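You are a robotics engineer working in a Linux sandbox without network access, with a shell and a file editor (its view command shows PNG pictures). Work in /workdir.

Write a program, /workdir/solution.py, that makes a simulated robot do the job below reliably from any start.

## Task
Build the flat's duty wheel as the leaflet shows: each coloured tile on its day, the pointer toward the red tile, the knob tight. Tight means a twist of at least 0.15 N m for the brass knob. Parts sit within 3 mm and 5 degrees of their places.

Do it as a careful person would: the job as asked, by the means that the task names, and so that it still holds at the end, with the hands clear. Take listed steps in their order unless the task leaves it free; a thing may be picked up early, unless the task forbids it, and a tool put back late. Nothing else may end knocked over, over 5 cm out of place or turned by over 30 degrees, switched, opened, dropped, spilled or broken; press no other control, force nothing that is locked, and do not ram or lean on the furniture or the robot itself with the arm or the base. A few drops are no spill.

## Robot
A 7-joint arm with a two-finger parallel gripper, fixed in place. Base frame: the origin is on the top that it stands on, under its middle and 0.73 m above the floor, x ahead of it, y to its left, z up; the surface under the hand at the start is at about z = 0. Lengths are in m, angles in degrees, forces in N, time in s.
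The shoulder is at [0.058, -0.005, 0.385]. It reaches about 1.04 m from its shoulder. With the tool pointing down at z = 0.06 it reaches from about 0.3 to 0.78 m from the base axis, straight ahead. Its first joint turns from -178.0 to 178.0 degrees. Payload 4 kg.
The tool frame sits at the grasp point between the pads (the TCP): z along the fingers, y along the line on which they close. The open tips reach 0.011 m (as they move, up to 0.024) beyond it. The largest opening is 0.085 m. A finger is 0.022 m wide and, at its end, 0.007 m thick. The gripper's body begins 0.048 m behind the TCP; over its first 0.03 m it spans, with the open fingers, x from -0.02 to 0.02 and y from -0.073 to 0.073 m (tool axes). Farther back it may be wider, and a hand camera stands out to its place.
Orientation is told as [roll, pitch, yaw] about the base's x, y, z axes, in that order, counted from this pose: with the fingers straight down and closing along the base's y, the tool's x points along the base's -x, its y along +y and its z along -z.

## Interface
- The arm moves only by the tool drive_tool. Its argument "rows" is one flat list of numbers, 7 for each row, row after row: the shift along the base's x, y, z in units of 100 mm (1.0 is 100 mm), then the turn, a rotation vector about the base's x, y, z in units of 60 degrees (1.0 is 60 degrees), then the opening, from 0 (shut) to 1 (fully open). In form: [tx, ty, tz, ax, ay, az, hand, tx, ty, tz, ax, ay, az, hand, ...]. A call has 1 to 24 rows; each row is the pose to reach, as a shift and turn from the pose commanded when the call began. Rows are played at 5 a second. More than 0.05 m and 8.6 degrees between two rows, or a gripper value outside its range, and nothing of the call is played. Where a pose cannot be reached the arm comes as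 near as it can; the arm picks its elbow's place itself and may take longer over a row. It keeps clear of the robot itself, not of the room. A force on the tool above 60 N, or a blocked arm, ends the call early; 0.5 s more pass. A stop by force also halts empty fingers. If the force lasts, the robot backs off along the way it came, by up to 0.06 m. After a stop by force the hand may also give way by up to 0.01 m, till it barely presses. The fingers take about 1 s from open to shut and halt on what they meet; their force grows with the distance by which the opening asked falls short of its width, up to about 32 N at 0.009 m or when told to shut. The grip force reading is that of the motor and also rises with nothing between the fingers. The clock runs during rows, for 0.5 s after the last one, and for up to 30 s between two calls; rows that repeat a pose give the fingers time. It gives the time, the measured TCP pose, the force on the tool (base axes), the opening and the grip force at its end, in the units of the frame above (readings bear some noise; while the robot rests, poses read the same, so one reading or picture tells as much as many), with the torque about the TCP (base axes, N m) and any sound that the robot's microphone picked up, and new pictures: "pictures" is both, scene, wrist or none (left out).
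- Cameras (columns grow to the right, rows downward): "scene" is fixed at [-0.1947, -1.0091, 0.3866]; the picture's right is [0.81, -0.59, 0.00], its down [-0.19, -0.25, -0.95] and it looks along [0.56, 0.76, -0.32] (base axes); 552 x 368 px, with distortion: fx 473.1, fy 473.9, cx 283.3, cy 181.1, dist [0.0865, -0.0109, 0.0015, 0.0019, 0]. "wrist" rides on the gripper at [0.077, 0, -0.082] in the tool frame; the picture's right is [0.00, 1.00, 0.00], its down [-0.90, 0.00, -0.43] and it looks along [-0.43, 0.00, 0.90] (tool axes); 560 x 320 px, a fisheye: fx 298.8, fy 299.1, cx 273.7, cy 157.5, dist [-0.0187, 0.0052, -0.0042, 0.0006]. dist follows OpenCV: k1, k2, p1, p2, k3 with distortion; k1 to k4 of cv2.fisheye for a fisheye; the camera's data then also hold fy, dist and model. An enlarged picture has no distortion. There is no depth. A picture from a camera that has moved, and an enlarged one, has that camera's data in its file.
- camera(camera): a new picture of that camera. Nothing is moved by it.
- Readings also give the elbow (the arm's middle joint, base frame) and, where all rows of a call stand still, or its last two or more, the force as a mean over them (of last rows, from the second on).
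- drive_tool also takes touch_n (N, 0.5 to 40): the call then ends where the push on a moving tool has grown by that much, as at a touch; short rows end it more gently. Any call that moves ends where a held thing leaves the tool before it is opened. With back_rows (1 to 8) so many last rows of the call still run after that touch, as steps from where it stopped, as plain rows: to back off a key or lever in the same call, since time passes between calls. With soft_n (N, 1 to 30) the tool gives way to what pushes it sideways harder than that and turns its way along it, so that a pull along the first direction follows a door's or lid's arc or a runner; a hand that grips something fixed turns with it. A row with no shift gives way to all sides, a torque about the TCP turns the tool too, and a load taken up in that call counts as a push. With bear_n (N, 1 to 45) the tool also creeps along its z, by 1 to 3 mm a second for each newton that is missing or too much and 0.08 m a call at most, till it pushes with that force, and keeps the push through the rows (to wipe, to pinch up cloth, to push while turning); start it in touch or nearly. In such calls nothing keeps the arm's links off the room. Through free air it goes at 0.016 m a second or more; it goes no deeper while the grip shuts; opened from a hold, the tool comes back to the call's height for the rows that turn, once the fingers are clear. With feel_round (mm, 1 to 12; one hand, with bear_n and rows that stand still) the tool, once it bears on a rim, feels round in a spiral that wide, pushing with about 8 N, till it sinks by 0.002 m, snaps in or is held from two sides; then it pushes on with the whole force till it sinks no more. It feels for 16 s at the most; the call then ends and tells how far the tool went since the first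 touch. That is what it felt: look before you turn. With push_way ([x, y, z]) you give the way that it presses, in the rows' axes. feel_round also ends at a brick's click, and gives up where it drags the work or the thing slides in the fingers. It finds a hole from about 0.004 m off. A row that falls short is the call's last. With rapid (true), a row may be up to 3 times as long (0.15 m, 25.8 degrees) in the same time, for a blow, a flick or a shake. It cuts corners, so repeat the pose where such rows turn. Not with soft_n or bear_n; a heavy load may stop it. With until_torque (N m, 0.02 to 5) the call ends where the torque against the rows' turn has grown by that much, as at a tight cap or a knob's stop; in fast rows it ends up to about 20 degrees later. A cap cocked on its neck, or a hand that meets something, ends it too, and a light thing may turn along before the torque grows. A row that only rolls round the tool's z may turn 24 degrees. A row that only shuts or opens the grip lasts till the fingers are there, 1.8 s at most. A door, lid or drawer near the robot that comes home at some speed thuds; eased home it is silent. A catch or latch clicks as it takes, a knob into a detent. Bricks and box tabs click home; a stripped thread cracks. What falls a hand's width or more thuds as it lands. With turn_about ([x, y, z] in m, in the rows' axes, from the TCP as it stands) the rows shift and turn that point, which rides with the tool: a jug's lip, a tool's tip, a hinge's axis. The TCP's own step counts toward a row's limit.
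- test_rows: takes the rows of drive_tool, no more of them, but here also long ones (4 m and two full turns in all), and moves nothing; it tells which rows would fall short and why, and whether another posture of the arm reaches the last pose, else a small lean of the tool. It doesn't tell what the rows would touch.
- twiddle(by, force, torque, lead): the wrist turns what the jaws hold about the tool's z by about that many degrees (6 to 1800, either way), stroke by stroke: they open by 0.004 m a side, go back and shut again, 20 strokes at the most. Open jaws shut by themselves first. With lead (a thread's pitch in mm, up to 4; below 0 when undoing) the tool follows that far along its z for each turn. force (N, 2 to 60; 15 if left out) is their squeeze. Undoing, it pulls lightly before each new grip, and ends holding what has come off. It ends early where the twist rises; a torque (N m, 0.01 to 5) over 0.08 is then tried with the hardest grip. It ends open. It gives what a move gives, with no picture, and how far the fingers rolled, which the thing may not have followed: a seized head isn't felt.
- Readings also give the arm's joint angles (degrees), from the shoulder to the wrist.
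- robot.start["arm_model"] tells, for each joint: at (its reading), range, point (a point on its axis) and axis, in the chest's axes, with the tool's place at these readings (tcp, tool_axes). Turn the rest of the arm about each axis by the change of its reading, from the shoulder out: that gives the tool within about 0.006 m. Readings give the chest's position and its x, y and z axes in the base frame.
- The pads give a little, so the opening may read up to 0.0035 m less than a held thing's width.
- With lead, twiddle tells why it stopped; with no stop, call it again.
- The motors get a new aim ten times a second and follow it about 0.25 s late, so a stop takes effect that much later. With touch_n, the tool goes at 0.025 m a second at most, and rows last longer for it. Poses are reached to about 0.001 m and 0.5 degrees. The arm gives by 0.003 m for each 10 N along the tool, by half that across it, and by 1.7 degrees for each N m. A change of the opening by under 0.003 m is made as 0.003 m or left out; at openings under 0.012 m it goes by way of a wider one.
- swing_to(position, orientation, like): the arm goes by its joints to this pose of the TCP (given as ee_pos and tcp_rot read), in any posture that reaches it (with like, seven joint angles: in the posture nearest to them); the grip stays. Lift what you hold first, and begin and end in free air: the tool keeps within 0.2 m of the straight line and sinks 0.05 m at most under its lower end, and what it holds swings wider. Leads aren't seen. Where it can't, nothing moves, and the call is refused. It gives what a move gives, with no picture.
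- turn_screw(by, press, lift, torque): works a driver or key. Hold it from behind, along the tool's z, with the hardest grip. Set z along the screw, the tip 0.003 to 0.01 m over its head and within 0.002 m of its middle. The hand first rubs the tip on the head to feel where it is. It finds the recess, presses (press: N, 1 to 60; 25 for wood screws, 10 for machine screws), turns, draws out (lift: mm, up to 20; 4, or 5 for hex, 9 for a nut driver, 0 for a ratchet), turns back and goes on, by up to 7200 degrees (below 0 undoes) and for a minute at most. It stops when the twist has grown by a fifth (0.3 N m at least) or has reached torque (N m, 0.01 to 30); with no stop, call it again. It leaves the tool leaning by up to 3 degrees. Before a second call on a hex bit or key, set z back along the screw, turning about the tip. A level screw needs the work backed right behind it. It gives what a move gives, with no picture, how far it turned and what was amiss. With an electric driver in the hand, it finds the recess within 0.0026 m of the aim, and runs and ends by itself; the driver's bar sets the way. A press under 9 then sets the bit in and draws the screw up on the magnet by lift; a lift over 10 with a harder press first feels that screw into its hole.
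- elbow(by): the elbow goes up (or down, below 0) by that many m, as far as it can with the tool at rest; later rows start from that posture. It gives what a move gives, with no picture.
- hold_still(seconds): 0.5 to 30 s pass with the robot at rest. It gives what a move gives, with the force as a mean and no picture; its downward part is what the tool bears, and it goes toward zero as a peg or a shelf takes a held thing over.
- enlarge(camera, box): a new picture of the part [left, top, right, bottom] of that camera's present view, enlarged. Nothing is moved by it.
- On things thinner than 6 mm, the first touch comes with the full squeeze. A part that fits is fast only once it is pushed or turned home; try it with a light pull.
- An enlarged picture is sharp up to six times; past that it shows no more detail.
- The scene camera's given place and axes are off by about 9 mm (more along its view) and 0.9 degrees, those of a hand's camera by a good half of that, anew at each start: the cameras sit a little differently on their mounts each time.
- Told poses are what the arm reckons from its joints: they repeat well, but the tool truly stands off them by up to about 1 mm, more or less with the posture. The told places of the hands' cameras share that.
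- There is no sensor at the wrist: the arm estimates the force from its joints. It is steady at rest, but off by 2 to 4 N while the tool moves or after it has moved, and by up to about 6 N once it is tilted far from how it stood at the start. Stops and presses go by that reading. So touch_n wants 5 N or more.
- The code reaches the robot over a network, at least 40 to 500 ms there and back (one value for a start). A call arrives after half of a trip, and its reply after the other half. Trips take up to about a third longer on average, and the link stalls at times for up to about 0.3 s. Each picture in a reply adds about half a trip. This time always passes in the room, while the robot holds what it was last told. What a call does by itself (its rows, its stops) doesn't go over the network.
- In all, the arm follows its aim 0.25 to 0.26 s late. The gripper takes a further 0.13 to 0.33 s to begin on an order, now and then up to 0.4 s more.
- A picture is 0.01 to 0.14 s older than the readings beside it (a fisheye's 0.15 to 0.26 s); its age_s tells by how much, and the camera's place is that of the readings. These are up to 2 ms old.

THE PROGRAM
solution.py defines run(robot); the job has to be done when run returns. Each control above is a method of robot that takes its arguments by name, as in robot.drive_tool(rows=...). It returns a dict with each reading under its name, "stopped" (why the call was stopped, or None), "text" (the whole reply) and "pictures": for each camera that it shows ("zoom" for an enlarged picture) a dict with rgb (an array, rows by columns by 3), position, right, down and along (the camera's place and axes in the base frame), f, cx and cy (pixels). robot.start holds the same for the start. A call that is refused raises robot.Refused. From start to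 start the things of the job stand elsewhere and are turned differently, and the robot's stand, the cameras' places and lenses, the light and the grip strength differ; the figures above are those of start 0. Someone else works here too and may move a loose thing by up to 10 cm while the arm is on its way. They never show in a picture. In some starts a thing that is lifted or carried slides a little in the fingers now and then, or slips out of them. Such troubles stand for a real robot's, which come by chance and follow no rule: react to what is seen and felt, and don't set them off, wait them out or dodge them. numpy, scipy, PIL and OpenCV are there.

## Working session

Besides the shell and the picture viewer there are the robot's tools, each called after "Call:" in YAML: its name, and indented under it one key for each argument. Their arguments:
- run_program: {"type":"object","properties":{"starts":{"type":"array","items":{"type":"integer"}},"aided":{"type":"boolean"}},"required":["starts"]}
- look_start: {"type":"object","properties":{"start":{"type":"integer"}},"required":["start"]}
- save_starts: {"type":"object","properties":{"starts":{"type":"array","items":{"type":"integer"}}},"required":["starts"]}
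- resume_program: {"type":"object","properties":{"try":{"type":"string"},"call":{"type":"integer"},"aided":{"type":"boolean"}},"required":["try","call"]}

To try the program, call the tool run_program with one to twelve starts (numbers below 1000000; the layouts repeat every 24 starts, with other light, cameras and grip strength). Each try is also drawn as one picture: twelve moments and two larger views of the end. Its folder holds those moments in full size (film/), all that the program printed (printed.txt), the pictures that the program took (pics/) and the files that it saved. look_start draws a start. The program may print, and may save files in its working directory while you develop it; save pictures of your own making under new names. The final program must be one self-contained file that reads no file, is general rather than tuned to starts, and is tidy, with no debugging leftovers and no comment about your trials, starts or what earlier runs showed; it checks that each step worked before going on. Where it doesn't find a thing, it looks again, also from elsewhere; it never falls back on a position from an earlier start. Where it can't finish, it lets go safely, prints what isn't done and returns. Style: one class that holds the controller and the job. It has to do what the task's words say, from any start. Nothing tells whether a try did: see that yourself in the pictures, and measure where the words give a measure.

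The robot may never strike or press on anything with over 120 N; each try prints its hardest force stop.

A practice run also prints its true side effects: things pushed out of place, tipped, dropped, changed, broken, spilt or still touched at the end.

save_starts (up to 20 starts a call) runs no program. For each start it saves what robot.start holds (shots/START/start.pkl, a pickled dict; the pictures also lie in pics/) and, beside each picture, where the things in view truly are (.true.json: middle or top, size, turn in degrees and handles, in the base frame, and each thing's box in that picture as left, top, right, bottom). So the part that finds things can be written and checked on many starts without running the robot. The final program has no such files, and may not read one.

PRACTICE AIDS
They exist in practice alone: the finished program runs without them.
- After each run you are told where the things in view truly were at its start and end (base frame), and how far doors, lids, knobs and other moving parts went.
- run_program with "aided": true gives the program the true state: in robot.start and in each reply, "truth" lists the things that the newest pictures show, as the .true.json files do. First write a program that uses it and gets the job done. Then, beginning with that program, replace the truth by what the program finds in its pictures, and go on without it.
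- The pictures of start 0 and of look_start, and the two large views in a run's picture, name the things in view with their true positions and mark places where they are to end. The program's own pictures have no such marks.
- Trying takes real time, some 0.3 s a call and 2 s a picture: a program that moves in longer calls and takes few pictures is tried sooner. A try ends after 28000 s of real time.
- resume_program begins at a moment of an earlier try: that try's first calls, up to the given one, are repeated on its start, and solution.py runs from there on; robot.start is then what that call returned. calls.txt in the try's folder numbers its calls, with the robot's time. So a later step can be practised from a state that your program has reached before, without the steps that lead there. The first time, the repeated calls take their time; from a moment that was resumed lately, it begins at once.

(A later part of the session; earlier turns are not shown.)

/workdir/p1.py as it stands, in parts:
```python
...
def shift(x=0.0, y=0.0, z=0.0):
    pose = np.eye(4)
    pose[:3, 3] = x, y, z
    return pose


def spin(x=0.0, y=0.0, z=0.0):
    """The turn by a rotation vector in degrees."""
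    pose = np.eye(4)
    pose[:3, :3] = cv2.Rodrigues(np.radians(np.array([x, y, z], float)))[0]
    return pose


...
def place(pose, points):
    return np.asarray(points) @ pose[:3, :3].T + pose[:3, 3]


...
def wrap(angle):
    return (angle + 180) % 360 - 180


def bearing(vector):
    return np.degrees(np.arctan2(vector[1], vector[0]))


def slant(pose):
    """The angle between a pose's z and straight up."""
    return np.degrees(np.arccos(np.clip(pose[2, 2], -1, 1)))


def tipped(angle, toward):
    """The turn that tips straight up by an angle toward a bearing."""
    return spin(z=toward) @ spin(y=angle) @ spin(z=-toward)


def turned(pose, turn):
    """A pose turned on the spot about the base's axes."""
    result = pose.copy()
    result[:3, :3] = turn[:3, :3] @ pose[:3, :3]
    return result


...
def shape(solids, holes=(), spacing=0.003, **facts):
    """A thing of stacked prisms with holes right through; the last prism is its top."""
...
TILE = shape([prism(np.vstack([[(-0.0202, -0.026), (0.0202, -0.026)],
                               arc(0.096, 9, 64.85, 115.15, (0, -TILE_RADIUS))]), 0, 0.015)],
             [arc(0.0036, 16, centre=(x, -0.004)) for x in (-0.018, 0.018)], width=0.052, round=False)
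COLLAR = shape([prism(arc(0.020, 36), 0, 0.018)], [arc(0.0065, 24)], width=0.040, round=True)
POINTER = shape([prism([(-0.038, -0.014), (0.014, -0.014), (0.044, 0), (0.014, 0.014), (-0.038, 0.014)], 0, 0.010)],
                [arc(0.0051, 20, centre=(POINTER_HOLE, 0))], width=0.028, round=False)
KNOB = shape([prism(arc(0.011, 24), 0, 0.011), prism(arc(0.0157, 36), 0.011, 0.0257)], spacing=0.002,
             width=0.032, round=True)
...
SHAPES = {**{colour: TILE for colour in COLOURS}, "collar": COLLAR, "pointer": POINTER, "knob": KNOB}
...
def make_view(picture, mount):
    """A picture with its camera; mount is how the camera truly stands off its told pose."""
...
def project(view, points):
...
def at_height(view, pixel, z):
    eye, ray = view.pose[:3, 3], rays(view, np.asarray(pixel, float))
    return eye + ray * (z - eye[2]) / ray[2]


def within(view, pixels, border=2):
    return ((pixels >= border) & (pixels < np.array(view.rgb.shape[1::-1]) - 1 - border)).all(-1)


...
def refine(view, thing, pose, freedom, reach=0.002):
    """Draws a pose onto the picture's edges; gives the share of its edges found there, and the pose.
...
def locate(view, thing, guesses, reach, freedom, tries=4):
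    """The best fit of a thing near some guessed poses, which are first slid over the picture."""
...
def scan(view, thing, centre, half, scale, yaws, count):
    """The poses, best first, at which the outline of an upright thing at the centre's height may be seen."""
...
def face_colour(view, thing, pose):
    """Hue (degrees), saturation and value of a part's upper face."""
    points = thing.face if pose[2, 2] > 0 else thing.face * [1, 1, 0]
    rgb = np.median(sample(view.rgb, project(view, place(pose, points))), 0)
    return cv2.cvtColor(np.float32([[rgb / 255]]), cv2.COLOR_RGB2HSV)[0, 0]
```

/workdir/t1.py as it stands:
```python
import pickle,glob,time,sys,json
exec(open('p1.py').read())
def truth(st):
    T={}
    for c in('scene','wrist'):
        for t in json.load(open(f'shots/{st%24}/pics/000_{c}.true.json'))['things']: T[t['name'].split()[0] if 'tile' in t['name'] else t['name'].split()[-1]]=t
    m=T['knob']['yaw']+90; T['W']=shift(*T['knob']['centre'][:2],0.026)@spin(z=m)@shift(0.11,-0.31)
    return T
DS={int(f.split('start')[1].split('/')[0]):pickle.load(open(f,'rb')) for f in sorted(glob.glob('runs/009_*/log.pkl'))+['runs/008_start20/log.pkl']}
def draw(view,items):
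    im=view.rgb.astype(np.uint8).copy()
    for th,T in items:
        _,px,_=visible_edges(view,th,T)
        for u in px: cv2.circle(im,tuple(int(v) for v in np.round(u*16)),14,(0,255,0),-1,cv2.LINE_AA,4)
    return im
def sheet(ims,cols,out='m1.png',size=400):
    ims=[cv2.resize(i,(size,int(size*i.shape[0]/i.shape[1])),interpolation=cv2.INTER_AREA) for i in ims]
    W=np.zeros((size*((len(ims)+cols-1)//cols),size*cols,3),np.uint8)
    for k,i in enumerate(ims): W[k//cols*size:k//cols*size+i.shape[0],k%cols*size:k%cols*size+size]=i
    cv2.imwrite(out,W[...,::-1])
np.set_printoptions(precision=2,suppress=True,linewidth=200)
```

View /workdir/start0/pics/000_scene.png

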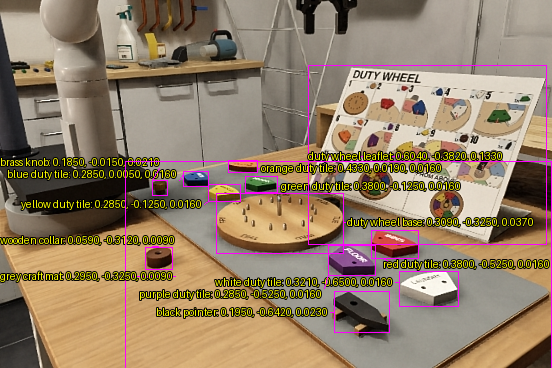

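```bash
cd /workdir && cat > lay.py <<'E'
exec(open('t1.py').read())
ims=[]
col=dict(red=(255,0,0),blue=(0,0,255),white=(120,120,120),green=(0,160,0),orange=(255,140,0),purple=(160,0,200),yellow=(200,200,0),collar=(120,60,0),pointer=(0,0,0),knob=(0,200,200),leaflet=(255,0,255))
im=np.full((1100,900,3),255,np.uint8)
def px(p): return tuple(int(v) for v in (np.array([p[0]+0.1,0.3-p[1]])*1000))
for st in range(24):
    T=truth(st)
    for n,t in T.items():
        if n in col:
            c=t['centre']; cv2.circle(im,px(c),6 if st!=9 else 10,col[n],-1 if st!=9 else 2)
            if n=='leaflet':
                a=np.radians(t['yaw']); d=np.array([np.cos(a),np.sin(a),0])*0.21; cv2.line(im,px(c-d),px(c+d),col[n],1)
    cv2.circle(im,px(T['W'][:3,3]),120,(0,0,0),1)
cv2.rectangle(im,px((-0.125,0.125)),px((0.125,-0.125)),(0,0,0),2)
cv2.imwrite('m1.png',cv2.resize(im[...,::-1],None,fx=.7,fy=.7,interpolation=cv2.INTER_AREA))
print(truth(0)['leaflet'],truth(0)['knob'],truth(0)['pointer'],truth(0)['red'],sep='\n')
E
python3 lay.py
```

```text
{'name': 'duty wheel leaflet', 'centre': [0.604, -0.382, 0.133], 'size': [0.42, 0.193, 0.265], 'yaw': -82.0, 'tilt': 0, 'foot_top_z': [0.0, 0.265], 'box': [37, 98, 379, 326]}
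{'name': 'brass knob', 'centre': [0.185, -0.015, 0.021], 'size': [0.032, 0.032, 0.026], 'yaw': -90.0, 'tilt': 0, 'foot_top_z': [0.008, 0.034], 'box': [425, -90, 459, -59]}
{'name': 'black pointer', 'centre': [0.195, -0.642, 0.023], 'size': [0.028, 0.082, 0.01], 'yaw': -180.0, 'tilt': 0, 'foot_top_z': [0.018, 0.028], 'box': [26, -70, 75, -32]}
{'name': 'red duty tile', 'centre': [0.38, -0.525, 0.016], 'size': [0.082, 0.052, 0.015], 'yaw': -82.0, 'tilt': 0, 'foot_top_z': [0.008, 0.023], 'box': [85, 17, 135, 61]}
```

View /workdir/m1.png

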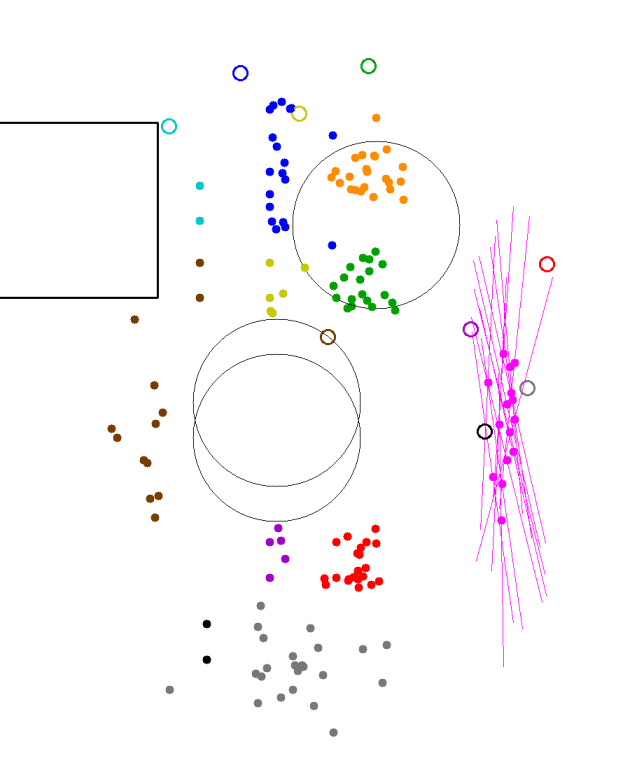

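```bash
cd /workdir && cat > t3.py <<'E'
exec(open('t1.py').read())
M=pickle.load(open('mounts.pkl','rb'))
ims=[]
for st,L in DS.items():
    T=truth(st); mount,W=M[st]
    for k,p in enumerate([p for p in L if p['tag']=='survey']):
        v=make_view(p,mount); t0=time.time(); items=[]
        c=at_height(v,v.centre,0.008)
        for nm,th,z,yaws,cnt,sc in (('tile',TILE,.008,range(0,360,6),7,.0015),('pointer',POINTER,.018,range(0,360,6),2,.0015),('collar',COLLAR,.005,[0],3,.001),('knob',KNOB,.008,[0],3,.001)):
            out=[]
            for s,P in scan(v,th,np.r_[c[:2],z],0.30,sc,yaws,cnt):
                s2,P2=refine(v,th,P,[.005,.005,.005,4,4,5],0.003)
                mid=place(P2,th.middle)
                d,n=min((np.linalg.norm(mid[:2]-t['centre'][:2]),n) for n,t in T.items() if n in SHAPES)
                ok=d<0.012 and SHAPES[n] is th
                out.append(f"{n if d<.03 else '-'}{'' if ok else '?'} {s:.2f}/{s2:.2f}"+(f" {d*1e3:.0f}" if ok else ''))
                if s2>0.3: items.append((th,P2))
            print(st,k,nm,' | '.join(out))
        if st in (20,9): ims.append(draw(v,items))
    print(time.time()-t0)
sheet(ims,3,size=560)
E
python3 t3.py
```

```text
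11 0 tile purple 0.52/0.91 0 | yellow 0.51/0.86 2 | red 0.51/0.86 1 | green 0.50/0.91 1 | -? 0.26/0.54 | -? 0.26/0.41 | -? 0.24/0.38
11 0 pointer -? 0.36/0.33 | -? 0.30/0.36
11 0 collar -? 0.25/0.45 | -? 0.25/0.37 | collar 0.22/0.59 2
11 0 knob -? 0.32/0.55 | red? 0.31/0.46 | -? 0.30/0.47
11 1 tile green 0.53/0.95 1 | yellow 0.53/0.93 2 | orange 0.52/0.83 1 | blue 0.51/0.87 3 | -? 0.24/0.44 | -? 0.23/0.42 | -? 0.23/0.33
11 1 pointer -? 0.33/0.44 | -? 0.33/0.35
11 1 collar collar 0.64/0.89 2 | knob? 0.28/0.22 | -? 0.25/0.35
11 1 knob knob 0.65/0.87 4 | -? 0.36/0.43 | -? 0.33/0.58
11 2 tile red 0.52/0.89 2 | purple 0.51/0.95 0 | white 0.49/0.95 1 | -? 0.23/0.41 | -? 0.22/0.44 | -? 0.21/0.39 | pointer? 0.21/0.41
11 2 pointer pointer 0.44/0.79 0 | pointer? 0.34/0.50
11 2 collar -? 0.26/0.47 | -? 0.25/0.45 | -? 0.22/0.41
11 2 knob -? 0.32/0.44 | -? 0.29/0.20 | -? 0.28/0.21
1.5763847827911377
3 0 tile purple 0.54/0.88 3 | red 0.52/0.81 4 | green 0.50/0.89 1 | yellow 0.47/0.89 2 | -? 0.29/0.41 | -? 0.25/0.30 | -? 0.24/0.33
3 0 pointer -? 0.37/0.45 | green? 0.28/0.36
3 0 collar collar 0.38/0.80 5 | -? 0.24/0.49 | red? 0.21/0.33
3 0 knob collar? 0.37/0.45 | -? 0.30/0.47 | -? 0.30/0.47
3 1 tile blue 0.56/0.91 4 | green 0.53/0.91 3 | orange 0.49/0.87 4 | yellow 0.48/0.96 5 | -? 0.28/0.53 | -? 0.23/0.41 | -? 0.22/0.37
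3 1 pointer -? 0.39/0.43 | -? 0.36/0.41
3 1 collar knob? 0.29/0.24 | -? 0.25/0.42 | blue? 0.23/0.33
3 1 knob knob 0.70/0.90 7 | -? 0.33/0.37 | -? 0.33/0.59
3 2 tile red 0.52/0.88 2 | purple 0.49/0.95 2 | white 0.48/0.87 1 | -? 0.23/0.25 | pointer? 0.23/0.35 | -? 0.23/0.42 | -? 0.22/0.47
3 2 pointer pointer 0.42/0.80 2 | -? 0.29/0.46
3 2 collar collar 0.25/0.51 5 | red? 0.22/0.32 | -? 0.21/0.36
3 2 knob collar? 0.36/0.45 | -? 0.30/0.21 | -? 0.28/0.22
1.582822322845459
4 0 tile green 0.51/0.92 1 | purple 0.51/0.88 2 | yellow 0.51/0.87 2 | red 0.49/0.86 1 | -? 0.33/0.53 | -? 0.27/0.33 | -? 0.27/0.33
4 0 pointer -? 0.33/0.29 | -? 0.30/0.43
4 0 collar collar 0.33/0.77 6 | -? 0.26/0.45 | -? 0.25/0.38
4 0 knob collar? 0.38/0.46 | -? 0.38/0.47 | -? 0.36/0.52
4 1 tile green 0.54/0.92 2 | yellow 0.48/0.94 2 | blue 0.48/0.80 3 | orange 0.47/0.90 3 | -? 0.27/0.46 | -? 0.25/0.29 | -? 0.25/0.37
4 1 pointer -? 0.40/0.42 | -? 0.37/0.39
4 1 collar knob? 0.32/0.27 | blue? 0.26/0.34 | -? 0.26/0.34
4 1 knob knob 0.71/0.92 6 | -? 0.33/0.50 | -? 0.32/0.53
4 2 tile red 0.53/0.89 3 | purple 0.52/0.95 3 | white 0.48/0.91 1 | -? 0.26/0.38 | -? 0.24/0.41 | -? 0.24/0.47 | pointer? 0.22/0.37
4 2 pointer pointer 0.45/0.80 2 | -? 0.33/0.51
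4 2 collar -? 0.25/0.50 | -? 0.24/0.43 | -? 0.21/0.34
4 2 knob -? 0.33/0.42 | -? 0.30/0.20 | -? 0.29/0.37
1.6042134761810303
7 0 tile green 0.53/0.93 1 | red 0.52/0.88 2 | purple 0.52/0.90 2 | yellow 0.50/0.92 2 | -? 0.24/0.34 | -? 0.24/0.39 | -? 0.23/0.34
7 0 pointer -? 0.37/0.36 | red? 0.27/0.37
7 0 collar collar 0.27/0.61 1 | -? 0.23/0.45 | -? 0.23/0.33
7 0 knob collar? 0.29/0.48 | -? 0.28/0.47 | green? 0.27/0.34
7 1 tile green 0.57/0.87 2 | yellow 0.57/0.96 1 | blue 0.55/0.90 0 | orange 0.48/0.89 1 | -? 0.21/0.39 | -? 0.21/0.40 | -? 0.21/0.41
7 1 pointer -? 0.34/0.45 | -? 0.32/0.34
7 1 collar knob? 0.25/0.35 | -? 0.23/0.34 | green? 0.21/0.34
7 1 knob knob 0.66/0.82 5 | -? 0.32/0.56 | green? 0.29/0.33
7 2 tile red 0.52/0.86 4 | purple 0.51/0.93 3 | white 0.49/0.92 4 | -? 0.22/0.42 | -? 0.21/0.32 | -? 0.21/0.47 | -? 0.21/0.43
7 2 pointer pointer 0.42/0.78 2 | -? 0.29/0.43
7 2 collar -? 0.24/0.45 | -? 0.22/0.44 | red? 0.22/0.31
7 2 knob -? 0.33/0.48 | -? 0.31/0.37 | -? 0.27/0.21
1.5941486358642578
9 0 tile purple 0.59/0.85 2 | yellow 0.52/0.89 1 | green 0.51/0.84 1 | red 0.47/0.81 3 | blue 0.43/0.78 2 | white 0.31/0.68 4 | -? 0.24/0.29
9 0 pointer -? 0.29/0.43 | -? 0.28/0.44
9 0 collar collar 0.54/0.74 5 | green? 0.23/0.38 | purple? 0.23/0.40
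9 0 knob knob 0.45/0.37 9 | collar? 0.35/0.39 | -? 0.30/0.44
9 1 tile green 0.56/0.88 4 | orange 0.54/0.83 5 | blue 0.54/0.94 3 | yellow 0.53/0.93 4 | -? 0.27/0.47 | -? 0.25/0.37 | -? 0.24/0.37
9 1 pointer -? 0.34/0.50 | -? 0.33/0.49
9 1 collar knob? 0.31/0.36 | green? 0.24/0.42 | blue? 0.22/0.36
9 1 knob knob 0.73/0.89 7 | -? 0.33/0.29 | -? 0.31/0.46
9 2 tile purple 0.56/0.93 2 | white 0.50/0.94 3 | red 0.49/0.84 5 | -? 0.24/0.43 | pointer? 0.23/0.37 | -? 0.23/0.33 | -? 0.22/0.41
9 2 pointer pointer 0.40/0.66 4 | -? 0.30/0.44
9 2 collar -? 0.22/0.33 | purple? 0.22/0.32 | red? 0.22/0.32
9 2 knob -? 0.30/0.20 | -? 0.29/0.22 | red? 0.28/0.29
1.61618971824646
20 0 tile green 0.54/0.89 4 | purple 0.52/0.89 2 | red 0.49/0.88 1 | yellow 0.49/0.88 3 | -? 0.32/0.46 | -? 0.25/0.31 | -? 0.24/0.34
20 0 pointer green? 0.29/0.48 | collar? 0.29/0.42
20 0 collar collar 0.54/0.76 4 | -? 0.26/0.37 | -? 0.25/0.39
20 0 knob collar? 0.33/0.43 | -? 0.32/0.50 | red? 0.31/0.34
20 1 tile green 0.52/0.89 3 | yellow 0.52/0.95 3 | orange 0.49/0.84 3 | blue 0.47/0.75 5 | -? 0.27/0.52 | -? 0.23/0.42 | -? 0.22/0.35
20 1 pointer -? 0.38/0.46 | -? 0.34/0.39
20 1 collar collar 0.46/0.62 3 | knob? 0.32/0.33 | -? 0.25/0.36
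20 1 knob knob 0.72/0.79 7 | -? 0.39/0.49 | -? 0.35/0.59
20 2 tile red 0.54/0.87 0 | purple 0.51/0.95 1 | white 0.40/0.85 5 | -? 0.25/0.40 | -? 0.22/0.34 | -? 0.22/0.33 | -? 0.22/0.24
20 2 pointer pointer 0.43/0.78 2 | -? 0.30/0.41
20 2 collar -? 0.25/0.40 | -? 0.24/0.50 | -? 0.24/0.50
20 2 knob -? 0.33/0.43 | -? 0.31/0.49 | -? 0.29/0.22
1.6068272590637207
```

View /workdir/m1.png

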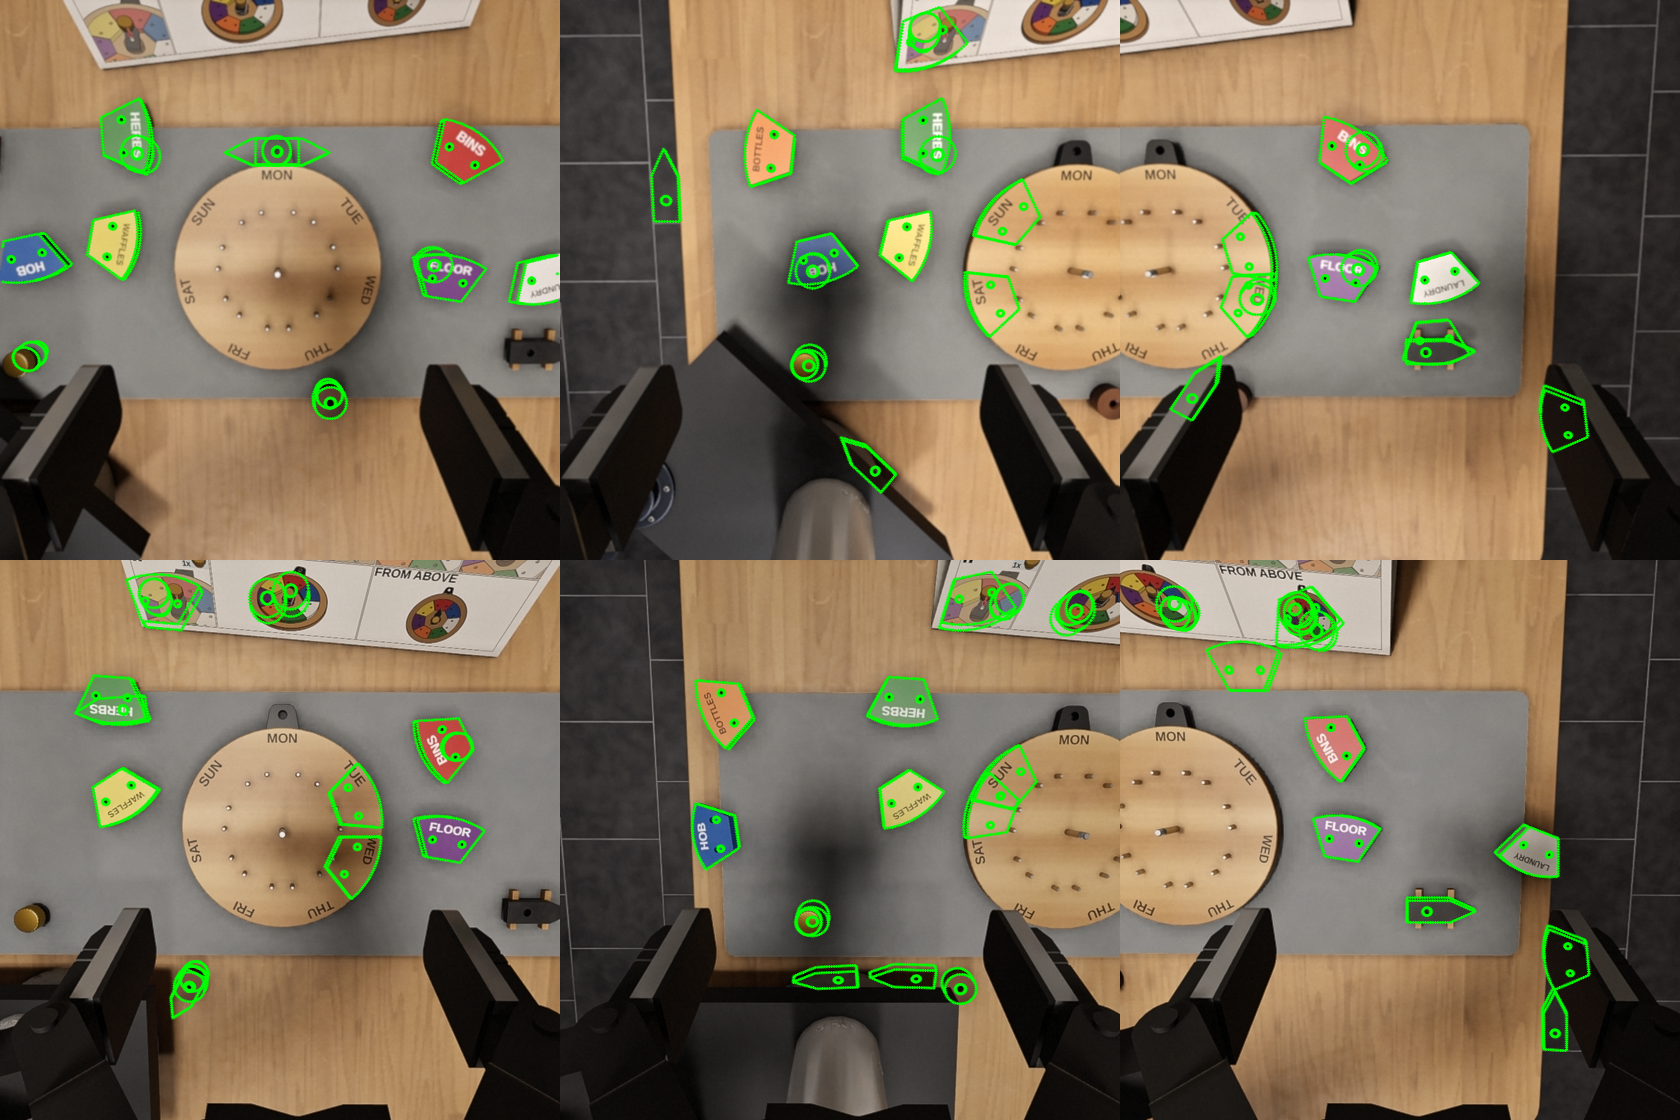

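```bash
cd /workdir && cat > t4.py <<'E'
exec(open('t1.py').read())
M=pickle.load(open('mounts.pkl','rb'))
ims=[]; C={}
def tp(n,t):
    th=SHAPES[n]; yaw=t['yaw']+(90 if n=='pointer' else 0)
    P=spin(z=yaw); return shift(*(np.array(t['centre'])-place(P,th.middle)))@P
for st,L in DS.items():
    T=truth(st); mount,W=M[st]
    for p in [p for p in L if p['tag']=='survey']:
        v=make_view(p,mount)
        for n,th in SHAPES.items():
            P=tp(n,T[n])
            if within(v,project(v,place(P,th.middle)),30):
                s,P=locate(v,th,[P],0.01,[.005,.005,.005,4,4,5])
                if s>0.6: C.setdefault(n,[]).append(face_colour(v,th,P))
    for p in [p for p in L if p['tag'] in SHAPES]:
        n=p['tag']; th=SHAPES[n]; v=make_view(p,mount); t0=time.time()
        P=tp(n,T[n])@shift(0.004,-0.003,0)
        g=[P]+[turned(P,tipped(a,b)) for a in ((12,) if th is TILE else (12,24) if n=='collar' else ()) for b in range(0,360,45)]
        s,P=locate(v,th,g,0.012,[.005,.005,.005,5,5,5]); e=(place(P,th.middle)-T[n]['centre'])*1e3
        print(st,n,round(s,2),e,'yaw',round(wrap(bearing(P[:,0])-bearing(tp(n,T[n])[:,0])),1),'tilt',round(slant(P),1),T[n]['tilt'],face_colour(v,th,P),round(time.time()-t0,2))
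        if n in('knob','collar') and st in(20,9,11) or st==20: ims.append(draw(v,[(th,P)]))
for n,c in C.items(): print(n,np.min(c,0),np.max(c,0), np.sort(np.array(c)[:,0]).round() if n in('red','orange','collar','knob') else '')
sheet(ims,4,size=400)
E
python3 t4.py
```

```text
11 red 0.84 [-0.04  0.08  0.29] yaw 0.4 tilt 0.7 0 [3.32 0.76 0.63] 0.07
11 white 0.86 [ 0.62  0.75 -0.17] yaw -0.1 tilt 0.5 0 [42.23  0.12  0.86] 0.07
11 orange 0.8 [-1.3   0.36  0.36] yaw 0.3 tilt 0.5 0 [19.39  0.83  0.5 ] 0.07
11 blue 0.84 [-0.87  1.23  0.74] yaw -0.0 tilt 12.3 12 [218.61   0.72   0.41] 0.07
11 green 0.85 [-0.51  0.27 -0.15] yaw 0.1 tilt 0.6 0 [110.65   0.56   0.36] 0.07
11 collar 0.92 [-0.67  1.19 -0.82] yaw -0.6 tilt 0.4 0 [20.84  0.53  0.37] 0.1
11 pointer 0.79 [-0.03  2.   -3.74] yaw -0.1 tilt 2.6 0 [42.2   0.11  0.45] 0.04
11 knob 0.7 [-3.56  0.4  -3.66] yaw -1.7 tilt 1.2 0 [35.72  0.83  0.22] 0.04
3 red 0.82 [-0.66  0.48  1.46] yaw 0.2 tilt 1.3 0 [3.35 0.73 0.58] 0.07
3 white 0.87 [-0.27  0.78  1.4 ] yaw -0.5 tilt 0.2 0 [37.81  0.15  0.7 ] 0.07
3 orange 0.76 [-0.03 -0.32  1.83] yaw 0.2 tilt 0.8 0 [18.63  0.83  0.47] 0.08
3 blue 0.81 [-0.74  0.25  0.97] yaw 0.2 tilt 0.7 0 [218.82   0.69   0.34] 0.07
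3 green 0.82 [-0.69  0.59  1.34] yaw -0.1 tilt 0.5 0 [109.7    0.57   0.31] 0.07
3 collar 0.89 [-0.42  1.    1.35] yaw -0.5 tilt 13.0 14 [22.04  0.47  0.39] 0.1
3 pointer 0.76 [-1.99  2.52 -2.05] yaw 0.4 tilt 4.0 0 [29.64  0.21  0.13] 0.04
3 knob 0.75 [-3.79  0.9  -2.18] yaw -1.9 tilt 2.7 0 [34.52  0.84  0.23] 0.04
4 red 0.83 [ 0.16 -1.33 -0.95] yaw 0.5 tilt 0.7 0 [1.02 0.72 0.52] 0.07
4 white 0.82 [ 1.13 -0.74 -0.04] yaw 0.0 tilt 0.3 0 [31.72  0.05  0.71] 0.07
4 orange 0.82 [-0.33 -0.69 -0.95] yaw 0.6 tilt 8.1 8 [19.8   0.8   0.45] 0.07
4 blue 0.87 [ 1.1  -0.12 -1.4 ] yaw -0.3 tilt 11.8 12 [221.67   0.68   0.38] 0.07
4 green 0.84 [ 0.58 -0.58 -0.67] yaw -0.3 tilt 0.6 0 [119.63   0.45   0.29] 0.07
4 collar 0.89 [-0.41 -1.39 -0.6 ] yaw 1.2 tilt 16.4 17 [20.49  0.41  0.32] 0.09
4 pointer 0.83 [-0.15  0.05 -3.35] yaw 0.5 tilt 3.9 0 [258.25   0.02   0.09] 0.04
4 knob 0.67 [-2.65 -1.43 -4.26] yaw -1.6 tilt 1.4 0 [34.87  0.83  0.18] 0.04
7 red 0.83 [-1.74 -1.58  0.98] yaw -0.3 tilt 0.3 0 [3.24 0.67 0.64] 0.07
7 white 0.85 [-1.54 -0.95  0.12] yaw -0.6 tilt 2.2 0 [33.79  0.17  0.62] 0.07
7 orange 0.84 [-0.52 -1.03  0.72] yaw -0.3 tilt 0.9 0 [19.83  0.81  0.63] 0.07
7 blue 0.88 [-0.72 -3.17 -0.4 ] yaw 0.1 tilt 0.3 0 [221.24   0.58   0.39] 0.07
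7 green 0.86 [-0.79 -1.25 -0.16] yaw -0.7 tilt 0.9 0 [106.97   0.58   0.28] 0.07
7 collar 0.93 [-1.39 -0.68 -0.02] yaw -0.6 tilt 23.0 24 [21.42  0.44  0.43] 0.1
7 pointer 0.8 [-1.73  0.46 -2.24] yaw -0.4 tilt 2.2 0 [22.05  0.13  0.43] 0.04
7 knob 0.7 [-3.04 -2.03 -3.01] yaw -1.6 tilt 1.4 0 [32.38  0.86  0.24] 0.04
9 red 0.77 [-0.66 -1.3   2.26] yaw -0.1 tilt 3.1 0 [2.96 0.74 0.48] 0.07
9 white 0.83 [-1.69 -2.37  2.34] yaw -0.4 tilt 1.1 0 [31.7   0.1   0.85] 0.07
9 orange 0.78 [-0.53 -0.52  3.21] yaw -0.2 tilt 1.3 0 [19.04  0.8   0.49] 0.07
9 blue 0.76 [-0.76 -1.21  1.67] yaw -0.3 tilt 0.8 0 [221.96   0.71   0.2 ] 0.07
9 green 0.79 [-1.02 -0.33  1.41] yaw -0.3 tilt 0.3 0 [110.3    0.6    0.23] 0.07
9 collar 0.88 [-0.65  0.36  1.66] yaw 4.2 tilt 0.6 0 [18.91  0.58  0.25] 0.1
9 pointer 0.67 [-4.21  1.96 -2.32] yaw 0.3 tilt 1.9 0 [27.44  0.11  0.26] 0.03
9 knob 0.69 [-1.75 -0.67 -1.02] yaw -1.2 tilt 1.5 0 [21.32  0.83  0.04] 0.04
20 red 0.84 [0.93 2.12 1.2 ] yaw 0.1 tilt 0.9 0 [3.15 0.71 0.56] 0.07
20 white 0.81 [-0.7   1.79 -0.01] yaw 0.1 tilt 13.1 12 [34.42  0.1   0.74] 0.07
20 orange 0.79 [-1.58  1.22  0.71] yaw 0.0 tilt 1.0 0 [19.57  0.83  0.51] 0.07
20 blue 0.82 [-0.63  0.52  1.02] yaw -0.3 tilt 15.6 16 [221.3    0.68   0.29] 0.07
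20 green 0.84 [-0.6   1.13  0.58] yaw 0.2 tilt 0.8 0 [112.29   0.59   0.21] 0.07
20 collar 0.92 [0.01 1.27 0.44] yaw 1.5 tilt 0.7 0 [21.56  0.58  0.41] 0.1
20 pointer 0.78 [ 0.78  3.26 -2.46] yaw 0.3 tilt 1.7 0 [27.04  0.09  0.34] 0.04
20 knob 0.66 [-2.48  0.06 -2.18] yaw 0.5 tilt 1.4 0 [33.12  0.85  0.23] 0.04
red [0.32 0.39 0.76] [357.88   0.68   0.97] [  0.   3.   3.   4.   4.   4.   4.   4.   5.   6.   7. 358.]
green [103.07   0.24   0.59] [128.27   0.35   0.81] 
purple [276.63   0.21   0.52] [299.77   0.47   0.75] 
yellow [47.99  0.34  0.8 ] [59.96  0.5   1.  ] 
blue [214.7    0.4    0.52] [221.39   0.66   0.78] 
orange [25.12  0.47  0.82] [28.26  0.61  1.  ] [25. 26. 27. 28. 28. 28.]
collar [19.19  0.19  0.33] [22.46  0.54  0.6 ] [19. 19. 20. 21. 22. 22. 22.]
knob [36.29  0.74  0.4 ] [38.83  0.78  0.59] [36. 37. 37. 38. 38. 38. 39.]
white [30.59  0.    0.59] [308.15   0.14   0.98] 
pointer [22.66  0.04  0.2 ] [263.96   0.15   0.34] 
```

View /workdir/m1.png

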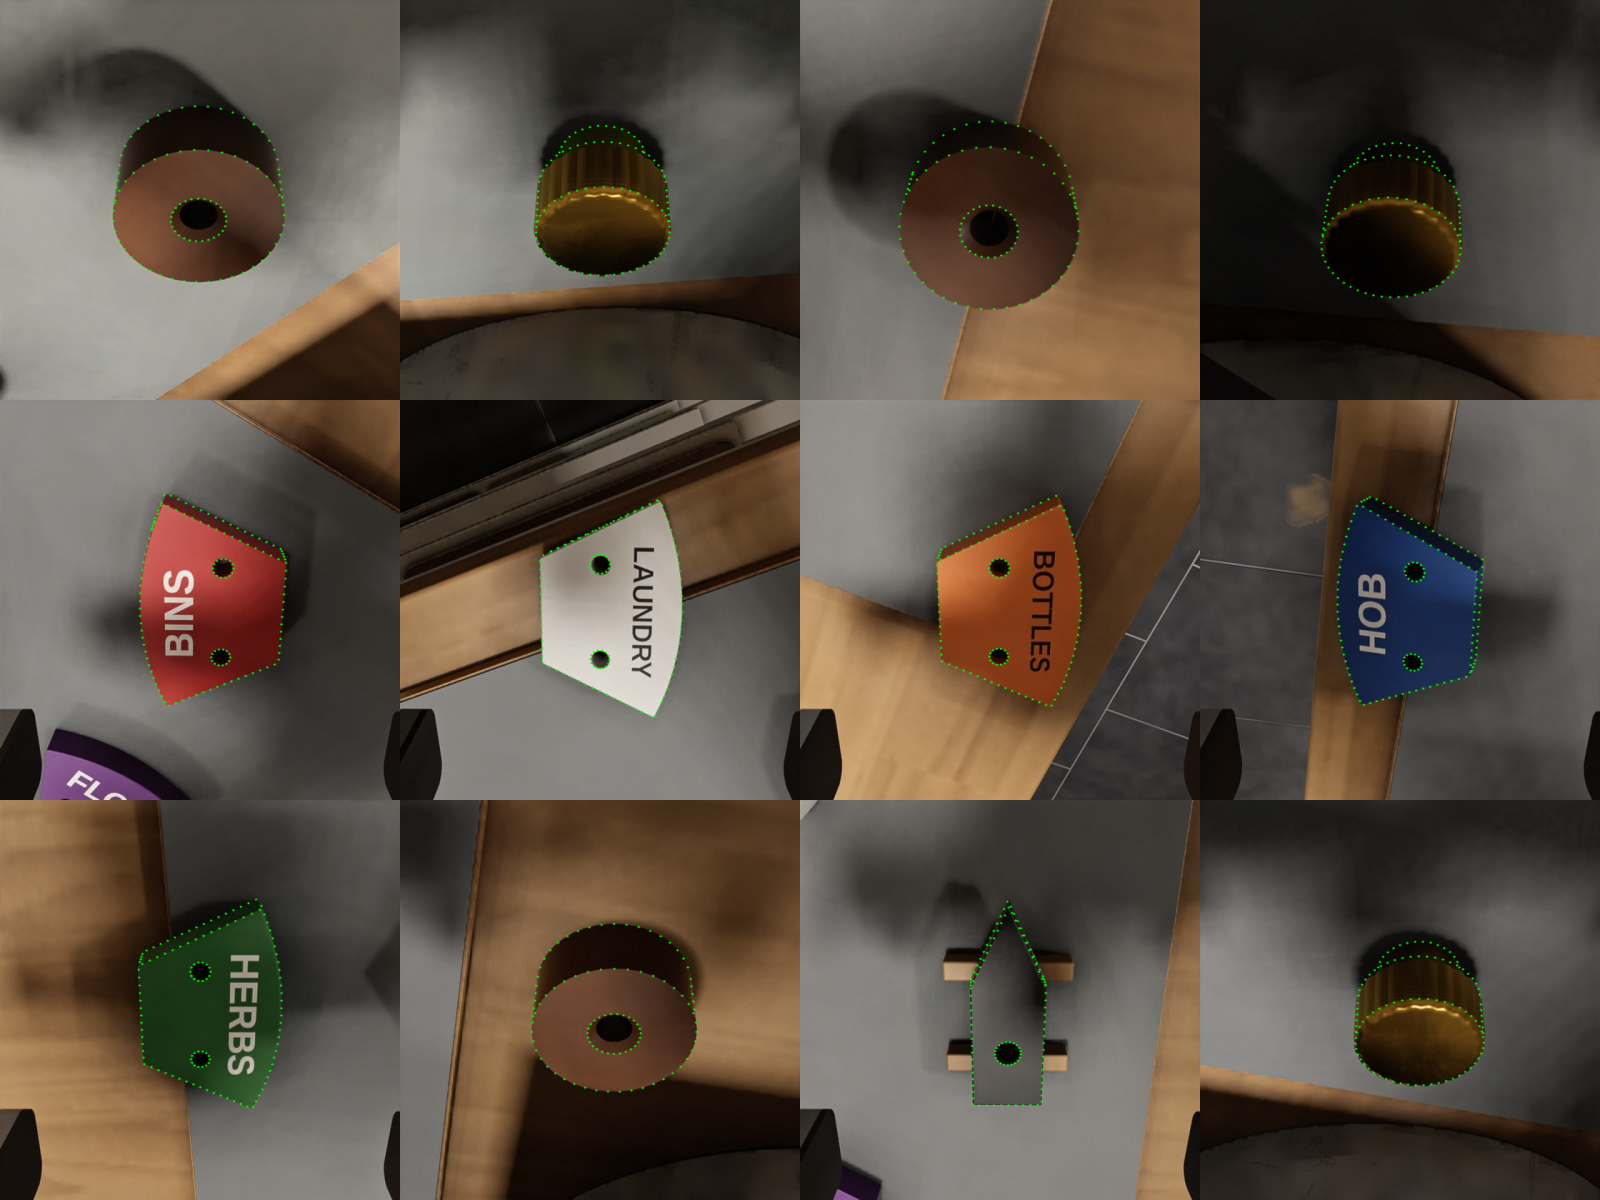

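```bash
cd /workdir && cat > t5.py <<'E'
exec(open('t1.py').read())
L=pickle.load(open('runs/007_start0/log.pkl','rb'))
print([(p['tag'],p['rgb'].shape[:2]) for p in L])
L6=pickle.load(open('runs/006_start0/log.pkl','rb'))
print([(p['tag'],p['rgb'].shape[:2]) for p in L6])
print(pickle.load(open('cal0.pkl','rb')))
sheet([p['rgb'] for p in L if p['tag'].startswith(('knob','ptr'))][:12],4,size=330)
E
python3 t5.py
```

```text
[('collarheld', (560, 560)), ('collarover', (560, 560)), ('collarin', (560, 560)), ('ptrhover', (560, 560)), ('ptrheld', (560, 560)), ('ptrover', (560, 560)), ('ptrin', (560, 560)), ('knobhover', (560, 560)), ('knobheld', (560, 560)), ('knobset', (560, 560)), ('knobheld2', (560, 560)), ('knobover', (560, 560)), ('scene', (372, 552)), ('scene', (372, 552))]
[('knob', (560, 560)), ('knob', (560, 560)), ('hover', (320, 560)), ('hoverz', (560, 560)), ('down', (320, 560)), ('held', (320, 560)), ('heldz', (560, 560)), ('over', (320, 560)), ('overz', (560, 560)), ('scene', (372, 552)), ('scene', (372, 552)), ('inz', (560, 560))]
(array([ 0.3 , -0.33,  0.  ,  0.07,  0.27,  0.04,  0.06]), array([ 0.  , -0.  ,  0.  ,  0.  ,  0.01, -0.01,  0.  ]))
```

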